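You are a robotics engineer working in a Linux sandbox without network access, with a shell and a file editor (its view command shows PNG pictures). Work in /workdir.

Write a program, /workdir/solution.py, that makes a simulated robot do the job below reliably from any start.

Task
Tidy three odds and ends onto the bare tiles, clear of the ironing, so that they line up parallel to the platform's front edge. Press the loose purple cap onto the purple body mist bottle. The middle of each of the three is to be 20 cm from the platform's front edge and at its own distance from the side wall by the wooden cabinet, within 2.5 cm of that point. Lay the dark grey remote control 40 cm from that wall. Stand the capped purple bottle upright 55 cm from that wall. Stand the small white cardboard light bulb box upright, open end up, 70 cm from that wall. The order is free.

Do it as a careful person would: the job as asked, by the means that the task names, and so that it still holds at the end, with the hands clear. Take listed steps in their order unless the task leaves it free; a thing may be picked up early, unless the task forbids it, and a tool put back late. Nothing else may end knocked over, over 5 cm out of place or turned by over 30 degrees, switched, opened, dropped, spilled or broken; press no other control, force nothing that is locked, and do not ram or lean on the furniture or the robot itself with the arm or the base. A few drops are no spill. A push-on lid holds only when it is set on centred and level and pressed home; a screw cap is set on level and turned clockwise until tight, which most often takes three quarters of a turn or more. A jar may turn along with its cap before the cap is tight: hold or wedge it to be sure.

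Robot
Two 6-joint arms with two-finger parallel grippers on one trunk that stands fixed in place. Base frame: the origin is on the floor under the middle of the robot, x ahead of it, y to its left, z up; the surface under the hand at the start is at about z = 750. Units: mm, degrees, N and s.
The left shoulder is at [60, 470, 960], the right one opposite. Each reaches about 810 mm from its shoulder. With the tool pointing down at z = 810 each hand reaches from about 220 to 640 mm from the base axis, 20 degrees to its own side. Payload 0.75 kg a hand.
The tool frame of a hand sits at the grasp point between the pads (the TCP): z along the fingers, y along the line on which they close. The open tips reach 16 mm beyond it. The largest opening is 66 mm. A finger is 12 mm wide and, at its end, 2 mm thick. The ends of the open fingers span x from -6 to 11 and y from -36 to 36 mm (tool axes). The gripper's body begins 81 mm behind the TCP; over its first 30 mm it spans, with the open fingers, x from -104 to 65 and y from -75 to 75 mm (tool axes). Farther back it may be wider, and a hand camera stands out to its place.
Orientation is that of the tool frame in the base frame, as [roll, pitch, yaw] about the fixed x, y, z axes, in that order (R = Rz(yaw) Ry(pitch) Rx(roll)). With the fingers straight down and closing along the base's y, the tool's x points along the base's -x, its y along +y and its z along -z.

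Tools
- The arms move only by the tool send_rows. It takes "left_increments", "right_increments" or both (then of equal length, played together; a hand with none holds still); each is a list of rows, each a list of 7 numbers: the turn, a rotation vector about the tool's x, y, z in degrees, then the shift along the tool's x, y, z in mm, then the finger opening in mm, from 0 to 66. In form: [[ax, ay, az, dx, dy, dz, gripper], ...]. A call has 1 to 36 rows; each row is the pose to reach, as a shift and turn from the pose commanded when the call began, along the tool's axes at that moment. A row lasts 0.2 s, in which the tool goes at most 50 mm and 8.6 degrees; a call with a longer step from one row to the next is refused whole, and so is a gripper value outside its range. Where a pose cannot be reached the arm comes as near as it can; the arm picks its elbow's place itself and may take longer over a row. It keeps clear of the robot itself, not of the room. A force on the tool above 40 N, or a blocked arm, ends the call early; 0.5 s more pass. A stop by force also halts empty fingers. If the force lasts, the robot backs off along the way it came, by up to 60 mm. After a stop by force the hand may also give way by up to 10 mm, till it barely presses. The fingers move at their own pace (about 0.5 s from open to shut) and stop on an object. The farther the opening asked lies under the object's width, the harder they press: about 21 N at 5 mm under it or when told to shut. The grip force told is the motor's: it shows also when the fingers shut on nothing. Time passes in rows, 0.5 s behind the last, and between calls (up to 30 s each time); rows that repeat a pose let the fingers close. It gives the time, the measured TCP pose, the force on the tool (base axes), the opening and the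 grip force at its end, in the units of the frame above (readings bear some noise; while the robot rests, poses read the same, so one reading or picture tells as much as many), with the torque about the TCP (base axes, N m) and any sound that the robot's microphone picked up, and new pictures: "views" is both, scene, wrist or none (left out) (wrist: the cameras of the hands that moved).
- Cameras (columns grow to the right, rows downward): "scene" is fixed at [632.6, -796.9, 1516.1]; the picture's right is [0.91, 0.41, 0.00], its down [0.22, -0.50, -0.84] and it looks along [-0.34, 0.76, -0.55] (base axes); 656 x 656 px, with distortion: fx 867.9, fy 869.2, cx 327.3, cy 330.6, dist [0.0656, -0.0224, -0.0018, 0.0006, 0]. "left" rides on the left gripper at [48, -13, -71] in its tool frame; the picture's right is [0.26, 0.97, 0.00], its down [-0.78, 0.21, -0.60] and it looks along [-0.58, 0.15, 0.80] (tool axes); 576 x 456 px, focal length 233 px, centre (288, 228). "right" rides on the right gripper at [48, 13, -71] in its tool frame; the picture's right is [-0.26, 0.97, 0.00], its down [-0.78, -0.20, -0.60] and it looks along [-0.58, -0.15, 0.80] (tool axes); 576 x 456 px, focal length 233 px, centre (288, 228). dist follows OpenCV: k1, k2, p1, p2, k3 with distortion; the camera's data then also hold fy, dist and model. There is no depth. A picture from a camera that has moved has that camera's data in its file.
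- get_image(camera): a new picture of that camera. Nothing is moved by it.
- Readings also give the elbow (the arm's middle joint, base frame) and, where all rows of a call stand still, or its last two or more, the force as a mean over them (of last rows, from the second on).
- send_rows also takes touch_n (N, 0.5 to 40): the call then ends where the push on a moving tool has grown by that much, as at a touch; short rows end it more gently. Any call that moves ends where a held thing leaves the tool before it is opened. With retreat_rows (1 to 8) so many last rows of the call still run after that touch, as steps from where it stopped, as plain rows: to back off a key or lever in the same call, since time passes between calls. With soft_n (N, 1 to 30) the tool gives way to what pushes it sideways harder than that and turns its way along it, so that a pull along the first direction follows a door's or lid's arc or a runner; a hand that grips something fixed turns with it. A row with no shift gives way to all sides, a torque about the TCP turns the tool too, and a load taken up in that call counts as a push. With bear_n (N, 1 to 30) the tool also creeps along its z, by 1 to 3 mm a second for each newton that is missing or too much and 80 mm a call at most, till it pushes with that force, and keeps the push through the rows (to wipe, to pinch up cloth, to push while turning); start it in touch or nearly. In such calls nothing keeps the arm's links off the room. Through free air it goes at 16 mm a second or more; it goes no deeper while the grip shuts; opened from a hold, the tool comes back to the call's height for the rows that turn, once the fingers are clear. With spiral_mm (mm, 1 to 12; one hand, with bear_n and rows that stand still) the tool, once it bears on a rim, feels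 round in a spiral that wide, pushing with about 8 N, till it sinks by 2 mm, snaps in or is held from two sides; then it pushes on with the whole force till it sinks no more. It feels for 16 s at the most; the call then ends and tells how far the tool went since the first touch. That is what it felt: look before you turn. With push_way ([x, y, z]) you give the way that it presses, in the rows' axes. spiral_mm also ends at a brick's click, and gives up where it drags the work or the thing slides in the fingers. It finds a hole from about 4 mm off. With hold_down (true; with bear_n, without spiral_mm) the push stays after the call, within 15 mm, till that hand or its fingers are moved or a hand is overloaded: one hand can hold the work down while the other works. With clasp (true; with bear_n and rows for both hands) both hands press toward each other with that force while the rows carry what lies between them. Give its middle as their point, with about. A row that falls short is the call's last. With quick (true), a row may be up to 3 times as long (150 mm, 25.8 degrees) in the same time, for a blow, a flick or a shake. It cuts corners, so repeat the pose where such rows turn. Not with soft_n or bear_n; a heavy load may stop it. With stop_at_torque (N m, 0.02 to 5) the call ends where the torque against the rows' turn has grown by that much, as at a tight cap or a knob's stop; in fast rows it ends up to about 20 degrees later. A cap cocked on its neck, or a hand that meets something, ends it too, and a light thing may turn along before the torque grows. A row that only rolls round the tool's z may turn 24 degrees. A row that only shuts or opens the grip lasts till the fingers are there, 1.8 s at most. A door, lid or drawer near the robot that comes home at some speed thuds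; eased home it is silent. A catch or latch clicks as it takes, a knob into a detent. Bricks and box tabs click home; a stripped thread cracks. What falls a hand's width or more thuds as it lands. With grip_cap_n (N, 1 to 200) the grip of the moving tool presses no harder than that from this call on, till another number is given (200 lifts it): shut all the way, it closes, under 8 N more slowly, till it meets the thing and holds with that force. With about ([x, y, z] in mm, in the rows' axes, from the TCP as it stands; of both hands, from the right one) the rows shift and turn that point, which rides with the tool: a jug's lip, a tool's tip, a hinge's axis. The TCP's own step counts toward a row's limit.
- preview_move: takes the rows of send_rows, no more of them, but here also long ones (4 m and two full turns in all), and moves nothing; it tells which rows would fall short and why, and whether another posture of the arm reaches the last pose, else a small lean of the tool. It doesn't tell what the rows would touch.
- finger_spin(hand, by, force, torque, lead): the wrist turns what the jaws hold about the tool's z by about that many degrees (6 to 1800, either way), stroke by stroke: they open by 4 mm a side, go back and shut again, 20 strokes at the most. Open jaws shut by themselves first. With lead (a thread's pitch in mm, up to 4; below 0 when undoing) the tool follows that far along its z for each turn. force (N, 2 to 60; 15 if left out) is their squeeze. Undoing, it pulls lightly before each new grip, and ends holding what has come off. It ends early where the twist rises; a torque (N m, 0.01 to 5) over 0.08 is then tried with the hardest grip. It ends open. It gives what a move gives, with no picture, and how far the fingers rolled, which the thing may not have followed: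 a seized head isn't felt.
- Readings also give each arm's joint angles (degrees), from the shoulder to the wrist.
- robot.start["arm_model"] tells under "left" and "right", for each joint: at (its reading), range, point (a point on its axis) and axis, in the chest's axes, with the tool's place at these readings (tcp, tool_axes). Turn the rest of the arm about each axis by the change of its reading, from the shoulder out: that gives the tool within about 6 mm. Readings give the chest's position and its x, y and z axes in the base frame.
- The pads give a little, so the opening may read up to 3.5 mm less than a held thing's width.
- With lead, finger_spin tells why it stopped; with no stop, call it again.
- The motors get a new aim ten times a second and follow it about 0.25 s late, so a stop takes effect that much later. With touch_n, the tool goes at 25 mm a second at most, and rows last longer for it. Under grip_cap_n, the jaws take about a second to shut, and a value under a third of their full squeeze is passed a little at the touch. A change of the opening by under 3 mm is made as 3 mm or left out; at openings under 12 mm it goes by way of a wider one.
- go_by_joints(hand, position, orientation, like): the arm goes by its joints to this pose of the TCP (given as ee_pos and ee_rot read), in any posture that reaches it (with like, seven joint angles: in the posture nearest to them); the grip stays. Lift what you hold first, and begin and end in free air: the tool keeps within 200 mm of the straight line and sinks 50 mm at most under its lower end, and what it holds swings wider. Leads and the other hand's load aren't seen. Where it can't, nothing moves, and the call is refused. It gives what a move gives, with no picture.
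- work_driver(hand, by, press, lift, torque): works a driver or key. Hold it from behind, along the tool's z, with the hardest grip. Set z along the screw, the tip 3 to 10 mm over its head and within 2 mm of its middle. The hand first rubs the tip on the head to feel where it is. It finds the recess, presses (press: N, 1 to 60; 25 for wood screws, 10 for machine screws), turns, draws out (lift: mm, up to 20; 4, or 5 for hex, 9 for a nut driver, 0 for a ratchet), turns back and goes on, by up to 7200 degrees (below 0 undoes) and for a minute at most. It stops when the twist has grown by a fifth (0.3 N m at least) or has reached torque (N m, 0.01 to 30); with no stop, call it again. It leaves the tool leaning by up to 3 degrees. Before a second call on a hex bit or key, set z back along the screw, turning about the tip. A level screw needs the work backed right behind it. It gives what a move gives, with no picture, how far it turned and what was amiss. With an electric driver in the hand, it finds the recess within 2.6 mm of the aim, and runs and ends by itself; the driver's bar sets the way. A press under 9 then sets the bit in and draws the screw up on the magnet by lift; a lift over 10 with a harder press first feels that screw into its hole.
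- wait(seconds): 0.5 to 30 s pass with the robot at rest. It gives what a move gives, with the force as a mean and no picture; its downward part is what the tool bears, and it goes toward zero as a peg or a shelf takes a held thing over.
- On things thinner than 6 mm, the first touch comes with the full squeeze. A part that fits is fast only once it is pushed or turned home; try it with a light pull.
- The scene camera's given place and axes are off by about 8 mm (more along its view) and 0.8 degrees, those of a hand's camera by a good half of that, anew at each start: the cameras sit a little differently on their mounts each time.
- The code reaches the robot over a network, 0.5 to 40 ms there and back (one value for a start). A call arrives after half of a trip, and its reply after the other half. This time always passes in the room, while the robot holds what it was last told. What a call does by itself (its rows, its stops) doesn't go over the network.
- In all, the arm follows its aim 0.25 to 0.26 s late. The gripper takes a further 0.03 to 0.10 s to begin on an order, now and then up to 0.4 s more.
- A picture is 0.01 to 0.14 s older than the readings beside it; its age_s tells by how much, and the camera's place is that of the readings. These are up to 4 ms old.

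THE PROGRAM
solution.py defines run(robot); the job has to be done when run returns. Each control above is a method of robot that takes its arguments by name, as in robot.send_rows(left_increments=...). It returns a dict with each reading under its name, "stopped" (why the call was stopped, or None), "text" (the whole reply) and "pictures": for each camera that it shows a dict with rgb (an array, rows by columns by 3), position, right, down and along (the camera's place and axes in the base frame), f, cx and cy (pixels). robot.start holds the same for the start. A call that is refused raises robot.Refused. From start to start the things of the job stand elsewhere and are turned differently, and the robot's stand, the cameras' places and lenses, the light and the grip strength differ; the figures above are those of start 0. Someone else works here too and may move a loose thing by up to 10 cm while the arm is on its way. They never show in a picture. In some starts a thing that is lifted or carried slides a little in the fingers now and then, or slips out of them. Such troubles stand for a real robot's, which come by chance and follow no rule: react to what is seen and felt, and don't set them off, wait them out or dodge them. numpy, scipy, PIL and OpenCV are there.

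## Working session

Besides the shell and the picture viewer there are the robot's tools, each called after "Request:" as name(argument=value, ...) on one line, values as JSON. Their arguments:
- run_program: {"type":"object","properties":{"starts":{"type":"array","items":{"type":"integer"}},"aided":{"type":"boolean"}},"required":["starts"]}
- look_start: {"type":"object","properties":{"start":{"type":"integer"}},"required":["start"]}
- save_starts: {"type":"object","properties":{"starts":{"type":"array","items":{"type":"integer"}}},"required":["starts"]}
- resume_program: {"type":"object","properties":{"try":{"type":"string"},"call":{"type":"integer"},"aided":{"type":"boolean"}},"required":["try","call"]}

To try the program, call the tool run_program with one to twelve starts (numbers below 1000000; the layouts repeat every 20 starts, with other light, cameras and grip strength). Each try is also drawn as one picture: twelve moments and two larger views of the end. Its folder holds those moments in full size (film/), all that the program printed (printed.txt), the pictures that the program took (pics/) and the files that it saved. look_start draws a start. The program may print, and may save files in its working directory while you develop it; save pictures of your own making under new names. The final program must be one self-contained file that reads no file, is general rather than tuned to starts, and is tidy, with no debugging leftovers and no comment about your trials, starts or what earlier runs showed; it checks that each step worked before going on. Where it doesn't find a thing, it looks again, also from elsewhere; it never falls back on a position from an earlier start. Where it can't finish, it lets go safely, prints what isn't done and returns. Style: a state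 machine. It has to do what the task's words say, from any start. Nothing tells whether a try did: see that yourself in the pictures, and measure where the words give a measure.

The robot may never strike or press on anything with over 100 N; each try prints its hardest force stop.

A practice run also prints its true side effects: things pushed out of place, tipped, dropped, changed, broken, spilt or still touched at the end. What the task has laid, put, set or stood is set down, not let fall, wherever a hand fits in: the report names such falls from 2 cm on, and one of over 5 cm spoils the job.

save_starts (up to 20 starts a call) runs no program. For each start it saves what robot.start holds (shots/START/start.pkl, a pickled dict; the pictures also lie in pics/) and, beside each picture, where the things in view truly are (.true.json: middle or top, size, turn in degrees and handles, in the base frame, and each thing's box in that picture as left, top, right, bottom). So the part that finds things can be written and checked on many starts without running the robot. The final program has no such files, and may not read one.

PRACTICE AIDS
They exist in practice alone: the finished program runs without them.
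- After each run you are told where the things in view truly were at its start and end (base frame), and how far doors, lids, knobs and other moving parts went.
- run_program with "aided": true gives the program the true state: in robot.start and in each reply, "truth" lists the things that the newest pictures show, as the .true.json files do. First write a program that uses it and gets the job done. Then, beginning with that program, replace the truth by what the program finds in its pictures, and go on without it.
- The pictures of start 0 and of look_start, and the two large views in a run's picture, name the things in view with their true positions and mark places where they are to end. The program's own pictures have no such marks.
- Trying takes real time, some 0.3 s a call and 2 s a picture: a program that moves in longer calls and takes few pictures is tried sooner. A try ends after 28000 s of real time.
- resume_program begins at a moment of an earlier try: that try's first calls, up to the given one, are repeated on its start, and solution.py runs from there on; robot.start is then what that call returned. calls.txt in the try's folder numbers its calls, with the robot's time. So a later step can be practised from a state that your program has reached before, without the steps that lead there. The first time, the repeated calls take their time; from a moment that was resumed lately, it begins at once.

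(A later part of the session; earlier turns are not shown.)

```bash
cd /workdir; ls; wc -l src/*.py; cat build.sh; cat src/a_base.py src/b_calib.py
```

```text
__pycache__
build.sh
dev
keep
pics
runs
shots
solution.py
src
start0
tmp
  163 src/a_base.py
  316 src/b_calib.py
  244 src/c_motion.py
  121 src/d_things.py
  345 src/e_sight.py
  175 src/f_plan.py
  261 src/g_job.py
 1625 total
#!/bin/bash
cd /workdir
if [ "$1" = final ]; then cat src/*.py > solution.py; else cat src/*.py dev/trace.py $2 > solution.py; fi
python -m py_compile solution.py && echo built
"""Caps the body mist bottle and lines it up with the remote control and the light bulb box.

The arms and cameras are calibrated on the tile joints and the fingertips, the front edge and the
side wall are measured in the pictures, and a state machine then looks, picks, carries, sets down
and checks until everything is in its place.  Lengths are in mm, angles in radians unless a name or
comment says degrees.
"""
import copy

import numpy as np
import cv2
from scipy import ndimage as ndi
from scipy.spatial import cKDTree
from scipy.spatial.transform import Rotation

HANDS = ("left", "right")
UP = np.array([0.0, 0.0, 1.0])
FLOOR = 750.0
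TILE = 400.0
OPEN = 66.0
DEG = np.pi / 180


# ---------------------------------------------------------------- geometry

def cross(a, b):
    a, b = np.asarray(a), np.asarray(b)
    return a[..., [1, 2, 0]] * b[..., [2, 0, 1]] - a[..., [2, 0, 1]] * b[..., [1, 2, 0]]


def unit(v):
    return v / np.maximum(np.linalg.norm(v, axis=-1, keepdims=True), 1e-12)


def turn(vector):
    """The rotation matrix of a rotation vector."""
    return cv2.Rodrigues(np.asarray(vector, float))[0]


def turn_vector(matrix):
    return Rotation.from_matrix(matrix).as_rotvec()


def wrap(angle, period=2 * np.pi):
    return (angle + period / 2) % period - period / 2


def heading(angle):
    return np.array([np.cos(angle), np.sin(angle), 0.0])


def bearing(v):
    return np.arctan2(v[1], v[0])


def angle_between(a, b):
    return np.arccos(np.clip(unit(a) @ unit(b), -1, 1))


class Pose:
    """A rigid frame: rotation R and origin p."""

    def __init__(self, R, p):
        self.R, self.p = np.array(R, float), np.array(p, float)

    def __matmul__(self, other):
        return Pose(self.R @ other.R, self.R @ other.p + self.p)

    def inverse(self):
        return Pose(self.R.T, -self.R.T @ self.p)

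    def apply(self, points):
        return np.asarray(points) @ self.R.T + self.p

    def local(self, points):
        return (np.asarray(points) - self.p) @ self.R

    def shifted(self, by):
        return Pose(self.R, self.p + by)

    def nudged(self, twist):
        """Shifted by twist[:3] and turned about its own origin by twist[3:], in the outer axes."""
        return Pose(turn(twist[3:]) @ self.R, self.p + twist[:3])

    def twist_to(self, other):
        return np.r_[other.p - self.p, turn_vector(other.R @ self.R.T)]


def attitude(azimuth, tilt=0.0):
    """Tool axes with level jaws: the fingers point down, leaning out by tilt toward azimuth."""
    return turn(UP * azimuth) @ turn([0, -tilt, 0]) @ np.diag([-1.0, 1.0, -1.0])


def sample(image, uv):
    """Bilinear values of an image at picture coordinates (pixel middles lie at .5)."""
    uv = np.asarray(uv)
    at = [uv[..., 1] - 0.5, uv[..., 0] - 0.5]
    if image.ndim == 2:
        return ndi.map_coordinates(image, at, order=1, mode="nearest")
    return np.stack([sample(image[..., k], uv) for k in range(image.shape[2])], -1)


# ---------------------------------------------------------------- kinematics

class Chain:
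    """The six turning joints of one arm, as the robot describes them."""
    USED = [0, 1, 3, 4, 5, 6]

    def __init__(self, start, hand):
        model = start["arm_model"][hand]
        chest = Pose(np.array(start["chest axes"]).T, start["chest position"])
        self.zero = np.array(model["at"])[self.USED] * DEG
        self.limits = np.array(model["range"])[self.USED] * DEG
        self.points = chest.apply(np.array(model["point"])[self.USED])
        self.axes = unit(np.array(model["axis"])[self.USED] @ chest.R.T)
        tool = chest @ Pose(np.array(model["tool_axes"]).T, model["tcp"])
        self.tool = Pose(Rotation.from_matrix(tool.R).as_matrix(), tool.p)
        self.shoulder = self.points[1]
        self.straight, points, axes = self.frames(np.zeros(6))
        self.sense = np.where(np.abs(axes[:, 2]) > 0.5, np.sign(axes[:, 2]), 1)
        self.crank = angle_between(points[2] - points[1], UP)
        self.lengths = np.linalg.norm(np.diff([*points[[1, 2, 4]], self.straight.p], axis=0), axis=1)

    def frames(self, q):
        """The tool's pose, and a point on each joint's axis with that axis."""
        R, t = np.eye(3), np.zeros(3)
        points, axes = np.empty((6, 3)), np.empty((6, 3))
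        for j in range(6):
            points[j], axes[j] = R @ self.points[j] + t, R @ self.axes[j]
            R = R @ turn(self.axes[j] * (q[j] - self.zero[j]))
            t = points[j] - R @ self.points[j]
        return Pose(R @ self.tool.R, R @ self.tool.p + t), points, axes

    def forward(self, q):
        return self.frames(q)[0]

    def solve(self, pose, q):
        """Joint angles near q that reach the pose, or None."""
        q = np.array(q, float)
        scale = np.array([1, 1, 1, 200, 200, 200.0])
        for _ in range(25):
            now, points, axes = self.frames(q)
            miss = now.twist_to(pose) * scale
            if miss @ miss < 1e-4:
                return q
            jac = np.vstack([cross(axes, now.p - points).T, 200 * axes.T])
            step = np.linalg.solve(jac.T @ jac + np.eye(6), jac.T @ miss)
            q += step * min(1.0, 0.5 / np.abs(step).max())
        return None

    def posture(self, pose):
        """Joint angles for a pose with the elbow up and the wrist bent forward, or None."""
        upper, fore, hand = self.lengths
        wrist = pose.p - hand * pose.R[:, 2] - self.shoulder
        reach = np.linalg.norm(wrist)
        if not 100 < reach < upper + fore:
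            return None
        lean, swing = angle_between(wrist, UP), bearing(wrist)
        shoulder = lean - np.arccos((upper ** 2 + reach ** 2 - fore ** 2) / (2 * upper * reach)) - self.crank
        forearm = lean + np.arccos((fore ** 2 + reach ** 2 - upper ** 2) / (2 * fore * reach))
        rest = (turn(UP * swing) @ turn([0, forearm, 0])).T @ pose.R @ self.straight.R.T
        return self.sense * [swing, shoulder, forearm - shoulder, bearing(rest[:, 2]),
                             np.arccos(np.clip(rest[2, 2], -1, 1)), np.arctan2(rest[2, 1], -rest[2, 0])]


# ---------------------------------------------------------------- pictures

def ridge_points(rgb, sigma):
    """Middles of thin dark lines on a pale, even ground: column, row and angle of the normal."""
    colour = rgb.astype(np.float32) + 4
    light = np.log(colour.mean(2))
    gx, gy, gxx, gyy, gxy = (ndi.gaussian_filter(light, sigma, order=order)
                             for order in ((0, 1), (1, 0), (0, 2), (2, 0), (1, 1)))
    root = np.sqrt((gxx - gyy) ** 2 + 4 * gxy ** 2)
    across, along = (gxx + gyy + root) / 2, (gxx + gyy - root) / 2
    angle = 0.5 * np.arctan2(2 * gxy, gxx - gyy)
    normal = np.stack([np.cos(angle), np.sin(angle)], -1)
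    offset = -normal * ((gx * normal[..., 0] + gy * normal[..., 1]) / np.maximum(across, 1e-9))[..., None]
    peak = (across * sigma ** 2 > 0.016) & (np.abs(along) < 0.5 * across) & (np.abs(offset).max(2) <= 0.55)
    peak[:3] = peak[-3:] = peak[:, :3] = peak[:, -3:] = False
    uv = np.argwhere(peak)[:, ::-1] + 0.5 + offset[peak]
    side = normal[peak] * 2.6 * sigma
    smooth = ndi.gaussian_filter(light, 0.8)
    a, b = sample(smooth, uv + side), sample(smooth, uv - side)
    depth = np.minimum(a, b) - sample(smooth, uv)
    keep = (depth > 0.035) & (depth < 0.9) & (np.abs(a - b) < 0.6 * depth + 0.02) & (np.minimum(a, b) > np.log(55))
    tint = np.log(cv2.GaussianBlur(colour, (0, 0), 1.2))
    for way in (1.5, -1.5):
        red, green, blue = sample(tint, uv + way * side).T
        keep &= (red - blue > -0.08) & (red - blue < 0.42) & (np.abs(red - green) < 0.22)
    return np.c_[uv, angle[peak]][keep]


def straight_runs(points, least=30, most=12):
    """Groups oriented points into straight runs; gives two points on each run and its size."""
    runs = []
    if len(points) < least:
        return runs
    centre = points[:, :2].mean(0)
    uv = points[:, :2] - centre
    normals = np.c_[np.cos(points[:, 2]), np.sin(points[:, 2])]
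    angles = np.arange(0, 180, 0.5) * DEG
    ways = np.c_[np.cos(angles), np.sin(angles)]
    voter, way = np.nonzero(np.abs(normals @ ways.T) > np.cos(9 * DEG))
    cell = way * 1000 + np.round((uv[voter] * ways[way]).sum(1) / 2 + 500).astype(int)
    unused = np.ones(len(uv), bool)
    for _ in range(3 * most):
        votes = np.bincount(cell[unused[voter]], minlength=1)
        if votes.max() < 0.6 * least or len(runs) >= most:
            break
        seed = np.zeros(len(uv), bool)
        seed[voter[cell == votes.argmax()]] = True
        member = seed & unused
        for tolerance in (1.5, 1.0, 0.8, 0.8):
            middle = uv[member].mean(0)
            along, normal = np.linalg.svd(uv[member] - middle, full_matrices=False)[2]
            aligned = unused & (np.abs(normals @ normal) > np.cos(14 * DEG))
            gap = np.abs((uv - middle) @ normal)
            member = aligned & (gap < tolerance)
            place = (uv[member] - middle) @ along
            member[member] = (np.abs(place[:, None] - place) < 8).sum(1) >= 6
            if member.sum() < 5:
                break
        unused &= ~seed
        if member.sum() >= least:
            unused &= ~(aligned & (gap < 2.5))
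            ends = np.percentile((uv[member] - middle) @ along, [12, 88])
            runs.append((centre + middle + ends[:, None] * along, int(member.sum())))
    return runs


def dark_lines(rgb):
    fine, coarse = ridge_points(rgb, 1.1), ridge_points(rgb, 2.2)
    if len(fine) and len(coarse):
        fine = fine[cKDTree(coarse[:, :2]).query(fine[:, :2])[0] > 2.5]
    return straight_runs(np.vstack([fine, coarse]))


class View:
    """One picture of a hand's camera, with the posture in which it was taken."""

    def __init__(self, camera, picture, q, drift, opening):
        self.camera, self.q, self.drift, self.opening = camera, q, drift, opening
        self.focal = np.array([picture["f"], picture.get("fy", picture["f"])])
        self.centre = np.array([picture["cx"], picture["cy"]])
        self.rgb = picture["rgb"]
        if picture.get("dist") is not None:
            lens = np.array([[self.focal[0], 0, self.centre[0] - 0.5], [0, self.focal[1], self.centre[1] - 0.5], [0, 0, 1]])
            self.rgb = cv2.undistort(self.rgb, lens, np.array(picture["dist"], float))
        axes = np.array([picture["right"], picture["down"], picture["along"]]).T
        self.given = Pose(Rotation.from_matrix(axes).as_matrix(), picture["position"])
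        self.pose, self.tool = self.given, None
        self.slack = np.zeros(6)
        lines = dark_lines(self.rgb)
        self.line_rays = self.rays(np.array([ends for ends, _ in lines]).reshape(-1, 2, 2))
        self.line_sizes = np.array([size for _, size in lines], float)
        self.lines_used = 0

    def rays(self, uv):
        """Directions of picture points in the camera's own axes."""
        flat = (uv - self.centre) / self.focal
        return np.concatenate([flat, np.ones_like(flat[..., :1])], -1)

    def pixels(self, local):
        return np.where(local[..., 2:] > 5, local[..., :2] / np.maximum(local[..., 2:], 5) * self.focal + self.centre, -1e4)

    def project(self, points):
        return self.pixels(self.pose.local(points))

    def inside(self, uv, margin=2):
        return ((uv > margin) & (uv < np.array(self.rgb.shape[1::-1]) - margin)).all(-1)

    def on_level(self, rays, z):
        """Where rays meet a level plane; very far off for those that miss it."""
        way = rays @ self.pose.R.T
        return self.pose.p + way * ((z - self.pose.p[2]) / np.minimum(way[..., 2], -1e-4))[..., None]


# ---------------------------------------------------------------- calibration

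# The three straight edges that outline a fingertip, in tool axes with y counted from the pad outward.
FINGER_EDGES = np.array([[[8.5, 3.6, 12.0], [11.3, 8.8, 0.0]],
                         [[6.7, 0.15, 16.1], [-1.3, 0.0, 15.9]],
                         [[-2.9, 0.4, 12.0], [-12.4, 3.1, -14.0]]])


def finger_outline(opening, per_edge=10):
    """Points along the fingertips' edges, each with a second point farther along the same edge."""
    share = np.linspace(0, 1, per_edge)[:, None, None]
    way = FINGER_EDGES[:, 1] - FINGER_EDGES[:, 0]
    points = (FINGER_EDGES[:, 0] + share * way).reshape(-1, 3) + [0, opening / 2, 0]
    ahead = points + np.tile(unit(way) * [[-1], [1], [1]], (per_edge, 1))
    mirror = np.array([1, -1, 1])
    return np.vstack([points, points * mirror]), np.vstack([ahead, (2 * points - ahead) * mirror])


class Calibration:
    """Joint offsets, camera mounts and the tile grid, fitted to all the pictures taken so far."""
    GRID = slice(0, 4)
    ARM = {"left": 4, "right": 20}
    ARM_SPREAD = np.r_[np.array([1, 0.7, 0.7, 2.5, 2.5, 2.5]) * DEG, 5, 5, 5, np.full(3, 0.5 * DEG),
                       0.08 * DEG, np.full(3, 0.3 * DEG)]
    SPREAD = np.r_[500, 500, 3 * DEG, 1.5, ARM_SPREAD, ARM_SPREAD]
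    SLACK = np.array([0.05, 0.07, 0.07, 0.1, 0.1, 0.15]) * DEG
    PLAY = np.array([1, 0.7, 1, 1, 1, 2])

    def __init__(self, chains, mounts):
        self.chains, self.given_mounts = chains, mounts
        self.x = np.zeros(len(self.SPREAD))
        self.x[3] = FLOOR
        self.prior = self.x.copy()
        self.views = []
        self.fingers = {}

    @property
    def floor(self):
        return self.x[3]

    @property
    def grid(self):
        """The frame of the tiles, with its origin where two joints cross."""
        return Pose(turn(UP * self.x[2]), self.x[[0, 1, 3]])

    def arm(self, hand):
        return self.x[self.ARM[hand]:self.ARM[hand] + 16]

    def mount(self, hand):
        return self.given_mounts[hand].nudged(self.arm(hand)[6:12])

    def joint_terms(self, hand, q, drift):
        """How the arm's sixteen numbers bend its joints: offset, play and sag under its weight."""
        tool, points, axes = self.chains[hand].frames(q)
        terms = np.zeros((6, 16))
        terms[:, :6] = np.eye(6)
        terms[:, 12] = -self.PLAY * drift
        lever = cross(tool.p - 100 * tool.R[:, 2] - points, -UP)
        terms[[1, 2, 4], [13, 14, 15]] = (lever * axes).sum(1)[[1, 2, 4]] / [500, 300, 100]
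        return terms

    def bend(self, hand, q, drift):
        return self.joint_terms(hand, q, drift) @ self.arm(hand)

    def locate(self, view):
        """Sets the view's pose; gives how that pose moves with the numbers and with the view's slack."""
        by_x = np.zeros((6, len(self.x)))
        hand, first = view.camera, self.ARM[view.camera]
        terms = self.joint_terms(hand, view.q, view.drift)
        view.tool, points, axes = self.chains[hand].frames(view.q + terms @ self.arm(hand) + view.slack)
        view.pose = view.tool @ self.mount(hand)
        by_joint = np.vstack([cross(axes, view.pose.p - points).T, axes.T])
        by_x[:, first:first + 16] = by_joint @ terms
        by_x[:3, first + 6:first + 9] = by_x[3:, first + 9:first + 12] = view.tool.R
        return by_x, by_joint

    def floor_lines(self, view):
        """The view's lines in grid axes: their ends, the axis they cross, and whether they may be joints."""
        ends = view.on_level(view.line_rays, self.floor)
        local = self.grid.local(ends)
        span = np.abs(local[:, 1] - local[:, 0])
        fit = ((span[:, :2].min(1) < 0.2 * span[:, :2].max(1)) & (span.max(1) > 25) & (ends[..., 0].min(1) > 170)
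               & (ends[..., 0].mean(1) < 640) & (np.abs(ends[..., 1].mean(1)) < 800))
        return local, (span[:, 0] > span[:, 1]).astype(int), fit

    def line_misses(self, view):
        """Pixel distances of line ends from their joints, with derivatives by camera pose and grid."""
        local, axis, fit = self.floor_lines(view)
        rays, axis, grid = view.line_rays[fit] @ view.pose.R.T, axis[fit], self.grid
        middle = local[fit].mean(1)[np.arange(len(axis)), axis]
        across, along = grid.R.T[axis], grid.R.T[1 - axis]
        point = grid.p + across * (TILE * np.round(middle / TILE))[:, None]
        normal = cross(point - view.pose.p, along)
        scale = view.focal[0] / np.linalg.norm((normal @ view.pose.R)[:, :2], axis=1)
        rays = rays * scale[:, None, None]
        miss = (rays * normal[:, None]).sum(2)
        by_point = cross(along[:, None], rays)
        by_pose = np.concatenate([-by_point, cross(rays, normal[:, None])], 2)
        by_yaw = ((by_point * cross(UP, point - grid.p)[:, None]).sum(2)
                  + (rays * cross(point - view.pose.p, cross(UP, along))[:, None]).sum(2))
        by_grid = np.dstack([by_point[..., 0], by_point[..., 1], by_yaw, by_point[..., 2]])
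        return miss, by_pose, by_grid, view.line_sizes[fit]

    def guess_grid(self):
        """Puts the grid where most long lines agree."""
        votes = [[], []]
        self.x[:3] = 0
        for view in self.views:
            self.locate(view)
            for ends, axis, fit, size in zip(*self.floor_lines(view), view.line_sizes):
                if fit:
                    votes[axis].append((ends[:, axis].mean(), size))
        offsets = np.arange(0, TILE, 4.0)
        for axis in (0, 1):
            score = sum(size * np.exp(-(wrap(offsets - at, TILE) / 30) ** 2) for at, size in votes[axis])
            self.x[axis] = self.prior[axis] = offsets[np.argmax(score)]

    def finger_pixels(self, hand, view, mount):
        points, ahead = finger_outline(view.opening)
        uv = view.pixels(mount.local(points))
        way = unit(view.pixels(mount.local(ahead)) - uv)
        return uv, way[:, ::-1] * [-1, 1]

    def find_fingers(self, hand):
        """Traces the open fingertips in what stays dark through all of this hand's pictures."""
        views = [v for v in self.views if v.camera == hand and v.opening > OPEN - 1]
        gray = np.minimum(np.max([v.rgb.mean(2, dtype=np.float32) for v in views], 0), 130)
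        soft = ndi.gaussian_filter(gray, 1.5)
        view, given = views[-1], self.given_mounts[hand]
        normal = self.finger_pixels(hand, view, given)[1]
        shifts = np.mgrid[-15:15.1:1.2, -15:15.1:1.2, -15:15.1:1.5].reshape(3, -1).T
        uv = view.pixels(given.local(finger_outline(view.opening)[0] - shifts[:, None]))
        best = (sample(soft, uv + 2.5 * normal) - sample(soft, uv - 2.5 * normal)).sum(1).argmax()
        steps = np.arange(-4, 4.01, 0.1)
        slope = ndi.gaussian_filter1d(sample(gray, uv[best][:, None] + steps[:, None] * normal[:, None]),
                                      8, axis=1, order=1, mode="nearest")
        clear = slope.max(1) > 1
        if clear.sum() > 30:
            self.fingers[hand] = (view, uv[best] + steps[slope.argmax(1), None] * normal, clear)
            self.arm(hand)[6:9] = shifts[best]
        return hand in self.fingers

    def finger_misses(self, hand):
        view, seen, clear = self.fingers[hand]
        mount = self.mount(hand)
        uv, normal = self.finger_pixels(hand, view, mount)
        moved = [self.finger_pixels(hand, view, mount.nudged(1e-4 * twist))[0] for twist in np.eye(6)]
        by_mount = np.array([((m - uv) * normal).sum(1) / 1e-4 for m in moved]).T
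        return ((uv - seen) * normal).sum(1)[clear], by_mount[clear]

    def refine(self, scale):
        """One robust Gauss-Newton step; lines farther than a few times scale (pixels) hardly count."""
        info = np.diag(self.SPREAD ** -2.0)
        pull = info @ (self.prior - self.x)
        local = []
        for view in self.views:
            by_x, by_slack = self.locate(view)
            miss, by_pose, by_grid, size = self.line_misses(view)
            noise = 0.25 + 25 / size
            reach = np.maximum(scale * np.minimum(1, size / 150) if scale < 50 else scale, 2 * noise)
            trust = 1 / (1 + (miss ** 2).mean(1) / reach ** 2) ** 2
            view.lines_used = int((trust > 0.4).sum())
            weight = np.repeat(np.sqrt(trust) / np.maximum(noise, reach / 3), 2)[:, None]
            jac = by_pose.reshape(-1, 6) @ by_x
            jac[:, self.GRID] += by_grid.reshape(-1, 4)
            jac, slack, miss = jac * weight, by_pose.reshape(-1, 6) @ by_slack * weight, miss.ravel() * weight[:, 0]
            inner = np.linalg.inv(slack.T @ slack + np.diag(self.SLACK ** -2.0))
            own, link = -slack.T @ miss - view.slack / self.SLACK ** 2, slack.T @ jac
            info += jac.T @ jac - link.T @ inner @ link
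            pull += -jac.T @ miss - link.T @ inner @ own
            local.append((view, inner, own, link))
        for hand in self.fingers:
            miss, jac = self.finger_misses(hand)
            weight = 1 / (1 + (miss / max(scale, 0.6)) ** 2) / 0.8 ** 2
            part = slice(self.ARM[hand] + 6, self.ARM[hand] + 12)
            info[part, part] += jac.T @ (jac * weight[:, None])
            pull[part] -= jac.T @ (miss * weight)
        step = np.linalg.solve(info, pull)
        self.x += step
        for view, inner, own, link in local:
            view.slack = view.slack + inner @ (own - link @ step)

    def fit(self, scales):
        for scale in scales:
            self.refine(scale)
        for view in self.views:
            self.locate(view)

    def solve(self):
        """Fits everything from scratch; says whether each hand has seen enough."""
        self.x = self.prior.copy()
        for view in self.views:
            view.slack = np.zeros(6)
        self.guess_grid()
        found = all([self.find_fingers(hand) for hand in HANDS])
        self.fit((25, 25, 16, 10, 6, 4, 2.5, 1.5, 1, 1))
        return found and all(sum(v.lines_used for v in self.views if v.camera == hand) >= 9 for hand in HANDS)

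    def add(self, views):
        self.views += views
        self.fit((4, 2, 1))
```

```bash
cd /workdir; cat src/g_job.py
```

```text
# ---------------------------------------------------------------- the job

# Where the left hand looks from: place, azimuth and tilt in degrees. The right hand mirrors it.
CALIBRATION_STATIONS = [((400, 220, 1000), -60, 0), ((400, 200, 1000), -40, 25), ((370, 460, 1000), 60, -10)]
OVERVIEW_STATIONS = [((380, 300, 1090), -100, -5), ((450, 200, 1090), -15, 12), ((380, 420, 1100), 20, -15)]
SPARE_STATIONS = [((430, 220, 1020), -45, 15), ((330, 250, 1050), -30, -20), ((480, 400, 1040), 10, 15),
                  ((330, 430, 1020), 40, -15)]


class Job:
    """The state machine: each state does one step, checks it and names the next state."""
    MOST_TRIES = 8
    MOST_SETBACKS = 30
    GOAL_TOLERANCE = 12
    MOST_SLIDE = 13

    def __init__(self, robot):
        self.rig = Rig(robot)
        self.things = make_things()
        self.bottle, self.cap, self.box, self.remote = self.things
        self.sight = Sight(self.rig.calib, self.things)
        self.planner = self.move = self.begun = None
        self.capped = False
        self.tries = {thing: 0 for thing in self.things}
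        self.setbacks = 0

    def run(self):
        state = self.survey
        while state:
            try:
                state = state()
            except (Setback, self.rig.robot.Refused) as trouble:
                print(f"{state.__name__}: {trouble}")
                state = self.after_setback(state)

    def after_setback(self, state):
        self.setbacks += 1
        if state == self.finish or self.setbacks > self.MOST_SETBACKS + 4:
            return self.report
        if self.move:
            return self.put_back if state != self.put_back and self.in_fingers() else self.let_go
        return self.finish if self.setbacks > self.MOST_SETBACKS else self.look if self.planner else self.survey

    # ---- helpers

    def go_to(self, station):
        (x, y, z), azimuth, tilt = station
        self.rig.travel({hand: Pose(attitude(side * azimuth * DEG, tilt * DEG), [x, side * y, z])
                         for hand, side in zip(HANDS, (1, -1))})

    def tour(self, stations):
        views = []
        for station in stations:
            self.go_to(station)
            views += self.rig.take(*HANDS)
        return views

    def loose(self):
        return [thing for thing in self.things if not (thing is self.cap and self.capped)]

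    def done(self, thing):
        if thing is self.cap:
            return self.capped
        if thing.pose is None or thing.lean() > 8 * DEG:
            return False
        if thing is self.remote and abs(thing.pose.R[:, 0] @ self.planner.site.R[:, 0]) > np.sin(10 * DEG):
            return False
        return np.linalg.norm((thing.middle() - self.planner.goal(thing))[:2]) < self.GOAL_TOLERANCE

    def in_fingers(self):
        arm = self.rig.arms[self.move.hand]
        return arm.grip > 3 and -8 < arm.width - 2 * self.move.thing.half[1] < 3

    def check_hold(self, most_slide=np.inf):
        """Makes sure that the thing is in the fingers, and sees how it sits there."""
        move = self.move
        if not self.in_fingers():
            raise Setback(f"the {move.thing.name} is not in the fingers")
        view = self.rig.look(move.hand)
        move.grasp = self.sight.in_hand(move.thing, view, move.grasp)
        move.thing.pose = view.tool @ move.grasp.inverse()
        if np.linalg.norm(move.grasp.p - move.first_grasp.p) > most_slide:
            raise Setback(f"the {move.thing.name} has slid in the fingers")
        return view

    def touch_down(self, rest):
        """Lowers the held thing into a resting pose; says whether the picture shows it on the tiles."""
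        move, rig = self.move, self.rig
        for _ in range(3):
            tool = rest @ move.grasp
            if rig.tool(move.hand).p[2] > tool.p[2] + 2 * LIFT:
                rig.move(move.hand, tool.shifted(UP * LIFT), pace=12)
            rig.lower(move.hand, tool.shifted(-UP * 2.5))
            rig.relax(move.hand)
            self.check_hold()
            if move.thing.pose.apply(move.thing.shell())[:, 2].min() < rig.calib.floor + 6:
                return True
        return False

    # ---- states

    def survey(self):
        """Calibrates the arms and cameras, and measures the front edge and the side wall."""
        self.rig.take_command()
        views = []
        for stations in (CALIBRATION_STATIONS + OVERVIEW_STATIONS, SPARE_STATIONS + OVERVIEW_STATIONS[-1:]):
            new = self.tour(stations)
            views += new
            self.rig.calib.views += new
            site = self.sight.site(views) if self.rig.calib.solve() else None
            if site:
                self.planner = Planner(self.rig, self.things, site)
                return self.look if self.sight.search(self.loose(), views[-2 * len(OVERVIEW_STATIONS):]) else self.decide
        print("The front edge and the side wall could not be measured.")
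        return self.finish

    def look(self):
        """Finds all things afresh, from more places if one is missing."""
        views = []
        for stations in (OVERVIEW_STATIONS, SPARE_STATIONS + OVERVIEW_STATIONS[-1:]):
            new = self.tour(stations)
            self.rig.calib.add(new)
            views += new
            if not self.sight.search(self.loose(), views):
                break
        return self.decide

    def decide(self):
        """Picks the next move: bottle, cap, box and remote in turn, making room where it is needed."""
        known = sorted((thing for thing in self.loose() if thing.pose), key=lambda thing: thing is not self.begun)
        for thing in known:
            if not self.done(thing) and self.tries[thing] < self.MOST_TRIES:
                helpers = sorted(known, key=lambda other: (self.done(other), other is thing))
                self.move = self.planner.direct(thing) or self.planner.roundabout(thing, helpers, self.sight.bare)
                if self.move:
                    self.tries[thing] += 1
                    self.begun = thing
                    self.move.thing.pose = self.move.start
                    return self.approach
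        return self.finish

    def approach(self):
        """Looks at the thing from near by, then from just over it, and brings the fingers round it."""
        move, rig, thing = self.move, self.rig, self.move.thing
        rig.travel({move.hand: viewpoint(thing.pose @ move.grasp)})
        views = [rig.look(move.hand)]
        self.sight.confirm(thing, views, within=15)
        if thing is self.cap and abs(thing.pose.R[2, 2]) < 0.7 and self.sight.turn_cap(views):
            self.move = None
            self.go_to(OVERVIEW_STATIONS[-1])
            return self.decide
        tool = thing.pose @ move.grasp
        hover = tool.shifted(UP * (thing.pose.apply(thing.shell())[:, 2].max() + 30 - tool.p[2]))
        rig.move(move.hand, above(tool), hover)
        views.append(rig.look(move.hand))
        self.sight.confirm(thing, views, within=8)
        play = (OPEN - 2 * thing.half[1]) / 2
        within = (3, min(0.3 * play, 2.5), 4)
        tool = thing.pose @ move.grasp
        rig.settle(move.hand, tool.shifted(UP * (hover.p[2] - tool.p[2])), within)
        if not rig.lower(move.hand, tool, within) and rig.tool(move.hand).p[2] > tool.p[2] + 4:
            raise Setback(f"the fingers met something on their way down to the {thing.name}")
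        views.append(rig.look(move.hand))
        self.sight.confirm(thing, views, within=6)
        return self.grip

    def grip(self):
        """Closes the fingers, which centre the thing, and lifts it."""
        move, rig, thing = self.move, self.rig, self.move.thing
        rig.settle(move.hand, thing.pose @ move.grasp, (2, 2, 2.5), tries=2)
        held = rig.tool(move.hand).inverse() @ thing.pose
        rig.jaws(move.hand, 2 * thing.half[1] - 16, thing.grip_force)
        move.grasp = move.first_grasp = Pose(move.grasp.R, -move.grasp.R @ (held.p * [1, 0, 1]))
        move.start = rig.tool(move.hand) @ move.grasp.inverse()
        self.check_hold()
        rig.move(move.hand, rig.tool(move.hand).shifted(UP * LIFT), pace=8)
        self.check_hold(self.MOST_SLIDE)
        return self.carry

    def carry(self):
        """Takes the thing along its route, in stretches, with an eye on how it sits in the fingers."""
        move, rig = self.move, self.rig
        for frame in move.route:
            for _ in range(12):
                tool = rig.tool(move.hand)
                twist = tool.twist_to(frame @ move.grasp)
                length = np.linalg.norm(twist[:3]) + 60 * np.linalg.norm(twist[3:])
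                if length < 10:
                    break
                rig.move(move.hand, tool.nudged(twist / np.ceil(length / 150)), pace=15)
                self.check_hold(self.MOST_SLIDE)
            move.passed.append(frame)
        return self.press if move.onto_bottle else self.set_down

    def set_down(self):
        """Brings the thing just over its place and lowers it until it rests on the tiles."""
        move = self.move
        self.rig.settle(move.hand, (move.target @ move.grasp).shifted(UP * 15), (2, 2, 4), tries=2)
        if not self.touch_down(move.target):
            raise Setback(f"the {move.thing.name} did not reach the tiles")
        return self.let_go

    def press(self):
        """Centres the cap over the neck and presses it on; later tries allow for a misjudged distance."""
        move, rig = self.move, self.rig
        ahead = unit(cross((move.target @ move.grasp).R[:, 1], UP))
        for allowance in (0, 0, 3, -3):
            views = []
            for height, within in ((32, 15), (24, 6)):
                views.append(self.check_hold())
                self.sight.confirm(self.bottle, views, within)
                move.target = Pose(move.target.R, self.bottle.pose.apply(UP * SEAT) + allowance * ahead)
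                rig.settle(move.hand, (move.target @ move.grasp).shifted(UP * height), (1, 1, 3))
            tool = move.target @ move.grasp
            if rig.snap_in(move.hand, tool):
                self.capped = True
                self.bottle.marks[-1] = Mark(self.cap.parts[0] + UP * SEAT, "purple")
                self.bottle.height, self.cap.pose = SEAT + self.cap.height, None
                return self.let_go
            rig.move(move.hand, tool.shifted(UP * 40), pace=8, free=False)
        raise Setback("the cap did not snap on")

    def put_back(self):
        """After a setback, sets down what is still held: where it is, or where it was taken if it is high or aslant."""
        move, rig = self.move, self.rig
        self.check_hold()
        rest = move.thing.level(move.thing.pose, rig.calib.floor)
        twist = move.thing.pose.twist_to(rest)
        if -twist[2] > 2 * LIFT or np.linalg.norm(twist[3:]) > 10 * DEG:
            rest = move.start
            if move.passed:
                rig.move(move.hand, *[frame @ move.grasp for frame in reversed(move.passed)], pace=15)
        self.touch_down(rest)
        return self.let_go

    def let_go(self):
        """Opens the fingers and draws the hand up and away."""
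        move, rig = self.move, self.rig
        rig.jaws(move.hand, OPEN)
        tool = rig.tool(move.hand)
        if tool.p[2] < FLOOR + HIGH - 10:
            for height in (12, 25, 45):
                rig.move(move.hand, tool.shifted(UP * height), pace=8, free=height > 30)
            rig.move(move.hand, above(tool))
        self.move = None
        return self.look

    def finish(self):
        self.go_to(OVERVIEW_STATIONS[-1])
        return self.report

    def report(self):
        left = ["press the cap onto the bottle" if thing is self.cap else f"put the {thing.name} in its place"
                for thing in self.things if not (self.planner and self.done(thing))]
        print("Not done: " + "; ".join(left) + "." if left else "All done.")


def run(robot):
    Job(robot).run()
```

```bash
cd /workdir; cat src/c_motion.py src/d_things.py
```

```text
# ---------------------------------------------------------------- motion

class Setback(Exception):
    """A step did not work out; the text says which."""


class Arm:
    """Keeps track of one arm's command, its joints and the friction that lies between the two."""
    SAG = np.array([0, -1.0, -1.0, 0, 0, 0])

    def __init__(self, hand, start):
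        self.hand, self.chain = hand, Chain(start, hand)
        self.q = self.chain.zero.copy()
        self.drift, self.bias, self.stiction = np.zeros(6), np.zeros(6), np.ones(6)
        self.doubt = np.tile(np.diag([(0.4 * DEG) ** 2, 0.2 ** 2]), (6, 1, 1))
        self.opening = OPEN
        self.read(start)
        self.command_is_reading()

    def read(self, reply):
        rot = Rotation.from_euler("xyz", reply[self.hand + "_ee_rot"], degrees=True).as_matrix()
        self.reading = Pose(rot, reply[self.hand + "_ee_pos"])
        rough = np.array(reply[self.hand + "_joint angles"])[Chain.USED] * DEG
        q = self.chain.solve(self.reading, rough)
        q = rough if q is None or np.abs(q - rough).max() > DEG else q
        self.moved, self.q = q - self.q, q
        self.drift = np.clip(self.drift + np.where(np.abs(self.moved) > 0.08 * DEG, self.moved / (0.2 * DEG), 0), -1, 1)
        self.width, self.grip = reply[self.hand + "_grip_width"], reply[self.hand + "_grip_force"]
        self.force = np.array(reply[self.hand + "_force"])

    def command_is_reading(self):
        self.command, self.q_command = self.reading, self.q.copy()
        self.doubt[:, 0, 0] += (0.2 * DEG) ** 2

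    def band(self, q):
        """How far each joint trails its command; the shoulder's friction grows with the reach."""
        tool = self.chain.forward(q)
        reach = np.linalg.norm((tool.p - 100 * tool.R[:, 2] - self.chain.shoulder)[:2])
        return np.array([0.11, 0.3 + 0.0019 * reach, 0.42, 0.1, 0.22, 0.2]) * DEG

    def ahead(self, q, way):
        """The command under which the joints just arrive at q, each moving its way (-1, 0 or 1)."""
        return q + self.bias + self.band(q) * (self.SAG + self.stiction * way)

    def learn_friction(self):
        """A joint that has just moved trails by its whole dead band, a resting one by less."""
        lead, band = self.q_command - self.ahead(self.q, 0), self.band(self.q)
        self.doubt[:, 0, 0] += (0.03 * DEG) ** 2 + (0.006 * np.linalg.norm(self.moved)) ** 2
        self.doubt[:, 1, 1] += 0.015 ** 2
        for j in range(6):
            resting = abs(self.moved[j]) < 0.15 * DEG
            way = np.sign(lead[j] if resting else self.moved[j])
            surprise = lead[j] - way * band[j] * self.stiction[j]
            if not resting or surprise * way > 0:
                seen = np.array([1, way * band[j]])
                gain = self.doubt[j] @ seen / (seen @ self.doubt[j] @ seen + (0.07 * DEG) ** 2)
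                self.bias[j] += gain[0] * surprise
                self.stiction[j] = np.clip(self.stiction[j] + gain[1] * surprise, 0.4, 1.8)
                self.doubt[j] -= np.outer(gain, seen @ self.doubt[j])

    def lead(self, path):
        """The joint commands that make the joints follow a path of joint angles."""
        commands, last, command = [], self.q, self.q_command
        for q in path:
            command = np.where(np.abs(q - last) > 0.04 * DEG, self.ahead(q, np.sign(q - last)), command + q - last)
            commands.append(command)
            last = q
        return commands

    def steps(self, commands):
        """The poses of joint commands, with more put in where a step would be too long for one row."""
        poses = [self.command]
        for q in commands:
            last = poses[-1]
            twist = last.twist_to(self.chain.forward(q))
            count = 1 + int(max(np.linalg.norm(twist[:3]) / 48, np.linalg.norm(twist[3:]) / (8 * DEG)))
            poses += [last.nudged(twist * k / count) for k in range(1, count + 1)]
        return poses[1:]

    def row(self, pose):
        step = self.command.inverse() @ pose
        return [*(turn_vector(step.R) / DEG).tolist(), *step.p.tolist(), float(self.opening)]


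def eased(rows):
    """Shares of a way that starts and ends gently and is nowhere faster than one in so many rows."""
    count = int(np.ceil(1.25 * rows + 1e-6))
    share = np.arange(1, count + 1) / count
    return share - 0.04 * np.sin(2 * np.pi * share)


class Rig:
    """The robot as seen through its calibration: all poses here are true poses."""

    def __init__(self, robot):
        self.robot = robot
        start = robot.start
        self.arms = {hand: Arm(hand, start) for hand in HANDS}
        views = [self.view(hand, start) for hand in HANDS]
        mounts = {view.camera: self.arms[view.camera].reading.inverse() @ view.given for view in views}
        self.calib = Calibration({hand: arm.chain for hand, arm in self.arms.items()}, mounts)
        self.calib.views += views
        self.snapped = False

    def view(self, hand, reply):
        arm = self.arms[hand]
        return View(hand, reply["pictures"][hand], arm.q.copy(), arm.drift.copy(), arm.width)

    def take(self, *hands):
        return [self.view(hand, self.robot.get_image(camera=hand)) for hand in hands]

    def look(self, hand):
        view, = self.take(hand)
        self.calib.add([view])
        return view

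    def tool(self, hand):
        arm = self.arms[hand]
        return arm.chain.forward(arm.q + self.calib.bend(hand, arm.q, arm.drift))

    def take_command(self):
        """The command at the start is unknown, so each hand is sent to where it already is."""
        for hand, arm in self.arms.items():
            angles = Rotation.from_matrix(arm.reading.R).as_euler("xyz", degrees=True)
            arm.command_is_reading()
            arm.read(self.robot.go_by_joints(hand=hand, position=arm.reading.p.tolist(), orientation=angles.tolist()))

    def send(self, commands, **options):
        """Plays joint commands for one or both hands."""
        poses = {hand: self.arms[hand].steps(path) for hand, path in commands.items()}
        count = max(len(path) for path in poses.values())
        for first in range(0, count, 36):
            parts = {hand: (path + path[-1:] * count)[first:min(first + 36, count)] for hand, path in poses.items()}
            rows = {hand + "_increments": [self.arms[hand].row(pose) for pose in part] for hand, part in parts.items()}
            reply = self.robot.send_rows(**rows, **options)
            self.snapped |= any(line.startswith("heard") and "snap" in line for line in reply["text"].splitlines())
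            for hand, arm in self.arms.items():
                arm.read(reply)
                if hand in commands and reply["stopped"]:
                    arm.command_is_reading()
                elif hand in commands:
                    arm.command, arm.q_command = parts[hand][-1], commands[hand][-1]
            if reply["stopped"]:
                raise Setback(reply["stopped"])

    def follow(self, paths, free=True):
        """Takes one or both hands through true joint angles; friction is learnt in free air only."""
        commands = {}
        for hand, path in paths.items():
            arm, motors = self.arms[hand], []
            drift, last = arm.drift, arm.q + self.calib.bend(hand, arm.q, arm.drift)
            for q in path:
                drift, last = np.clip(drift + (q - last) / (0.2 * DEG), -1, 1), q
                motors.append(q - self.calib.bend(hand, q, drift))
            commands[hand] = arm.lead(motors)
        self.send(commands)
        for hand in paths if free else ():
            self.arms[hand].learn_friction()

    def travel(self, goals):
        """Swings one or both hands by their joints, in an arc over the things, to poses high up."""
        paths = {}
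        for hand, goal in goals.items():
            arm = self.arms[hand]
            here, there = arm.q + self.calib.bend(hand, arm.q, arm.drift), arm.chain.posture(goal)
            if there is None:
                raise Setback("a pose is out of reach")
            share = eased((np.abs(there - here) / (np.array([4, 4, 5, 7, 6, 7]) * DEG)).max())[:, None]
            arc = min(5 * DEG, np.linalg.norm(goal.p - self.tool(hand).p) / 3000) * np.eye(6)[1]
            paths[hand] = here + share * (there - here) - np.sin(np.pi * share) * arc
        self.follow(paths)

    def move(self, hand, *goals, pace=25, free=True):
        """Moves the tool along straight lines through the goals, by at most pace in a row."""
        arm, at, path = self.arms[hand], self.tool(hand), []
        q = arm.q
        for goal in goals:
            twist = at.twist_to(goal)
            for share in eased(max(np.linalg.norm(twist[:3]) / pace, np.linalg.norm(twist[3:]) / ((1 + pace / 5) * DEG))):
                q = arm.chain.solve(at.nudged(twist * share), q)
                if q is None:
                    raise Setback("a pose is out of reach")
                path.append(q)
            at = goal
        self.follow({hand: path}, free)

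    def settle(self, hand, goal, within=(1.0, 1.0, 1.0), tries=5):
        """Corrects what friction has left over, to within so much ahead, across the jaws and upward."""
        across = goal.R[:, 1]
        for _ in range(tries):
            miss = self.tool(hand).twist_to(goal)
            if (np.abs([cross(across, UP) @ miss[:3], across @ miss[:3], miss[2]]) < within).all():
                break
            self.move(hand, goal, pace=10)

    def lower(self, hand, goal, within=None):
        """Feels its way down to the goal in short steps; says whether it got there unhindered."""
        arm, pushes = self.arms[hand], []
        height = max(self.tool(hand).p[2] - goal.p[2], 1)
        for left in np.linspace(height, 0, int(np.ceil(height / 8)) + 1)[1:]:
            step = goal.shifted(UP * left)
            self.move(hand, step, pace=6, free=False)
            pushes.append(arm.force[2])
            lag = self.tool(hand).p[2] - step.p[2]
            if lag > 7 or (lag > 3 and pushes[-1] > min(22, np.median(pushes[:-1] or [22]) + 8)):
                self.relax(hand)
                return False
            if left > 0:
                arm.learn_friction()
                if within:
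                    self.settle(hand, step, within, tries=2)
        return True

    def bear_down(self, hand, pose, depth):
        """Deepens the command by a step, and takes out what the tool has drifted sideways from the pose."""
        arm = self.arms[hand]
        twist = self.tool(hand).twist_to(pose)
        twist[2] = -depth
        q = arm.chain.solve(arm.command.nudged(twist), arm.q_command)
        if q is None:
            raise Setback("a pose is out of reach")
        self.send({hand: [q] * 2})

    def snap_in(self, hand, pose):
        """Lowers the tool to the pose and, if it gets near, presses until a snap is heard; says whether one was."""
        self.snapped = False
        self.lower(hand, pose.shifted(UP), within=(1.5, 1.5, 4))
        for _ in range(10):
            if self.snapped or self.arms[hand].force[2] > 30 or self.tool(hand).p[2] > pose.p[2] + 9:
                break
            self.bear_down(hand, pose, 2.5)
        self.relax(hand)
        return self.snapped

    def relax(self, hand):
        arm = self.arms[hand]
        self.send({hand: [arm.ahead(arm.q, 0)]})

    def jaws(self, hand, opening, force=200):
        arm = self.arms[hand]
        arm.opening = opening
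        self.send({hand: [arm.q_command] * 5}, grip_cap_n=force)


# ---------------------------------------------------------------- shapes

def rings(sections, count=48):
    """Points on level rings, each a rounded rectangle: height, half length, half width, corner radius."""
    angle = (np.arange(count) + 0.5) * 2 * np.pi / count
    way = np.c_[np.cos(angle), np.sin(angle)]
    return np.vstack([np.c_[np.sign(way) * [a - r, b - r] + way * r, np.full(count, z)] for z, a, b, r in sections])


def lathe(*profile):
    return rings([(z, r, r, r) for z, r in profile])


def block(low, high, spacing=25):
    axes = [np.linspace(a, b, int(np.ceil((b - a) / spacing)) + 1) for a, b in zip(low, high)]
    return np.stack(np.meshgrid(*axes), -1).reshape(-1, 3)


def finger(opening, side):
    """Points that enclose one finger, in tool axes."""
    sections = np.array([[-81, -32, 30, 44], [-62, -26, 27, 44], [-40, -21, 23, 36], [-20, -15, 17, 20], [0, -8, 12, 10], [16, -2, 8, 2.5]])
    z = np.r_[-81:0:13.5, 0, 8, 16]
    low, high, thick = (np.interp(z, sections[:, 0], sections[:, k]) for k in (1, 2, 3))
    return np.vstack([np.c_[low + a * (high - low), side * (opening / 2 + b * thick), z] for a in (0, 0.5, 1) for b in (0, 0.5, 1)])


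BODY = np.vstack([block((-104, -75, -111), (65, 75, -81)), block((28, -38, -102), (80, 38, -55)),
                  block((-70, -70, -230), (70, 70, -130), 35)])
GRIPPER = np.vstack([BODY, finger(OPEN, 1), finger(OPEN, -1)])


class Mark:
    """A convex part of a thing that shows in one shade: a solid, or a patch that faces one way.

    Its true outline may be off by rough; a faint one may be lighter or darker than what is round it.
    """

    def __init__(self, points, shade, facing=None, rough=0.0, faint=False):
        self.points, self.shade, self.facing, self.rough, self.faint = points, shade, facing, rough, faint
        low, high = points.min(0), points.max(0)
        self.centre = (low + high) / 2
        spokes = points[np.linspace(0, len(points), 14, endpoint=False).astype(int)] - self.centre
        self.probes = self.centre + np.vstack([0.85 * spokes, 0.4 * spokes[::2]])
        self.area = np.sort(high - low)[1:].prod()


class Thing:
    """A thing of the job. Its frame lies in the middle of its foot, z up its axis, y across the grip."""

    def __init__(self, name, size, marks, turns, grip_height, grip_force):
        self.name, self.half, self.height = name, np.array(size[:2]) / 2, size[2]
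        self.marks, self.turns = marks, turns
        self.grip_height, self.grip_force = grip_height, grip_force
        self.round = turns > 4
        self.pose = None

    @property
    def parts(self):
        return [mark.points for mark in self.marks if mark.facing is None]

    def middle(self, pose=None):
        return (pose or self.pose).apply(UP * self.height / 2)

    def shell(self):
        return np.vstack(self.parts)

    def squeezed(self, width):
        """A copy that is no wider across the grip than that."""
        twin, scale = copy.copy(self), [1, min(1, width / np.ptp(self.shell()[:, 1])), 1]
        twin.marks = [Mark(m.points * scale, m.shade, m.facing, m.rough, m.faint) for m in self.marks]
        return twin

    def lean(self):
        return angle_between(self.pose.R[:, 2], UP)

    def frames(self, pose):
        """The frames that fit the thing just as well, since it looks the same when turned."""
        return [pose @ Pose(turn(UP * 2 * np.pi * k / self.turns), np.zeros(3)) for k in range(self.turns)]

    def rests(self):
        """The ways in which it can stand or lie on a floor at height 0, with its first mark over the origin."""
        spins = [turn(UP * angle * DEG) for angle in range(0, 360, 15)]
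        lying = [spin @ turn([0, np.pi / 2, 0]) for spin in spins[::2]] if self.height > self.half.min() else []
        return [self.level(Pose(R, -R @ self.marks[0].centre), 0) for R in spins[:24 // self.turns] + lying]

    def level(self, pose, floor):
        """The nearest pose in which it stands or lies flat on the floor."""
        ups = np.array([UP, -UP] + [heading(2 * np.pi * k / self.turns) for k in range(self.turns)])
        R = turn(cross(pose.R @ ups[(ups @ pose.R[2]).argmax()], UP)) @ pose.R
        return Pose(R, [*(self.middle(pose) - R[:, 2] * self.height / 2)[:2], floor - (self.shell() @ R[2]).min()])

    def gap(self, points, pose=None):
        """The least distance of points from the block or cylinder that encloses the thing."""
        local = (pose or self.pose).local(points)
        side = np.hypot(local[:, 0], local[:, 1])[:, None] - self.half[0] if self.round else np.abs(local[:, :2]) - self.half
        out = np.c_[side, np.abs(local[:, 2] - self.height / 2) - self.height / 2]
        return (np.linalg.norm(np.maximum(out, 0), axis=1) + np.minimum(out.max(1), 0)).min()


SEAT = 117.5    # height of the cap's rim over the bottle's foot when it is home


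def on_bottle(pose):
    return pose.p[2] > FLOOR + SEAT - 20


def make_things():
    bottle = [Mark(lathe((0, 21.2), (107, 21.2)), "purple"),
              Mark(lathe((107, 21.2), (115.6, 19), (120.5, 9)), "purple"),
              Mark(lathe((120.5, 9), (136, 7.7)), "purple")]
    cap = [Mark(lathe((0, 21.4), (31, 21.5), (32, 20.5)), "purple"),
           Mark(lathe((31.6, 21)), "purple", facing=UP, rough=0.5, faint=True)]
    box = [Mark(rings([(120, 24.2, 24.2, 8)]), "brown", facing=UP, rough=1),
           Mark(rings([(0, 27, 27, 4), (10, 30, 30, 4), (85, 30, 30, 4), (120, 25, 25, 8)]), "white", rough=2, faint=True)]
    remote = [Mark(rings([(0, 71, 18, 10), (3, 75, 22, 13), (12, 75, 22, 13), (15, 73, 20, 11)]), "grey", rough=1)]
    return (Thing("bottle", (43, 43, 136), bottle, turns=24, grip_height=85, grip_force=25),
            Thing("cap", (43, 43, 32), cap, turns=24, grip_height=22, grip_force=20),
            Thing("box", (62, 62, 120), box, turns=4, grip_height=76, grip_force=18),
            Thing("remote", (150, 44, 17), remote, turns=2, grip_height=20.5, grip_force=25))
```

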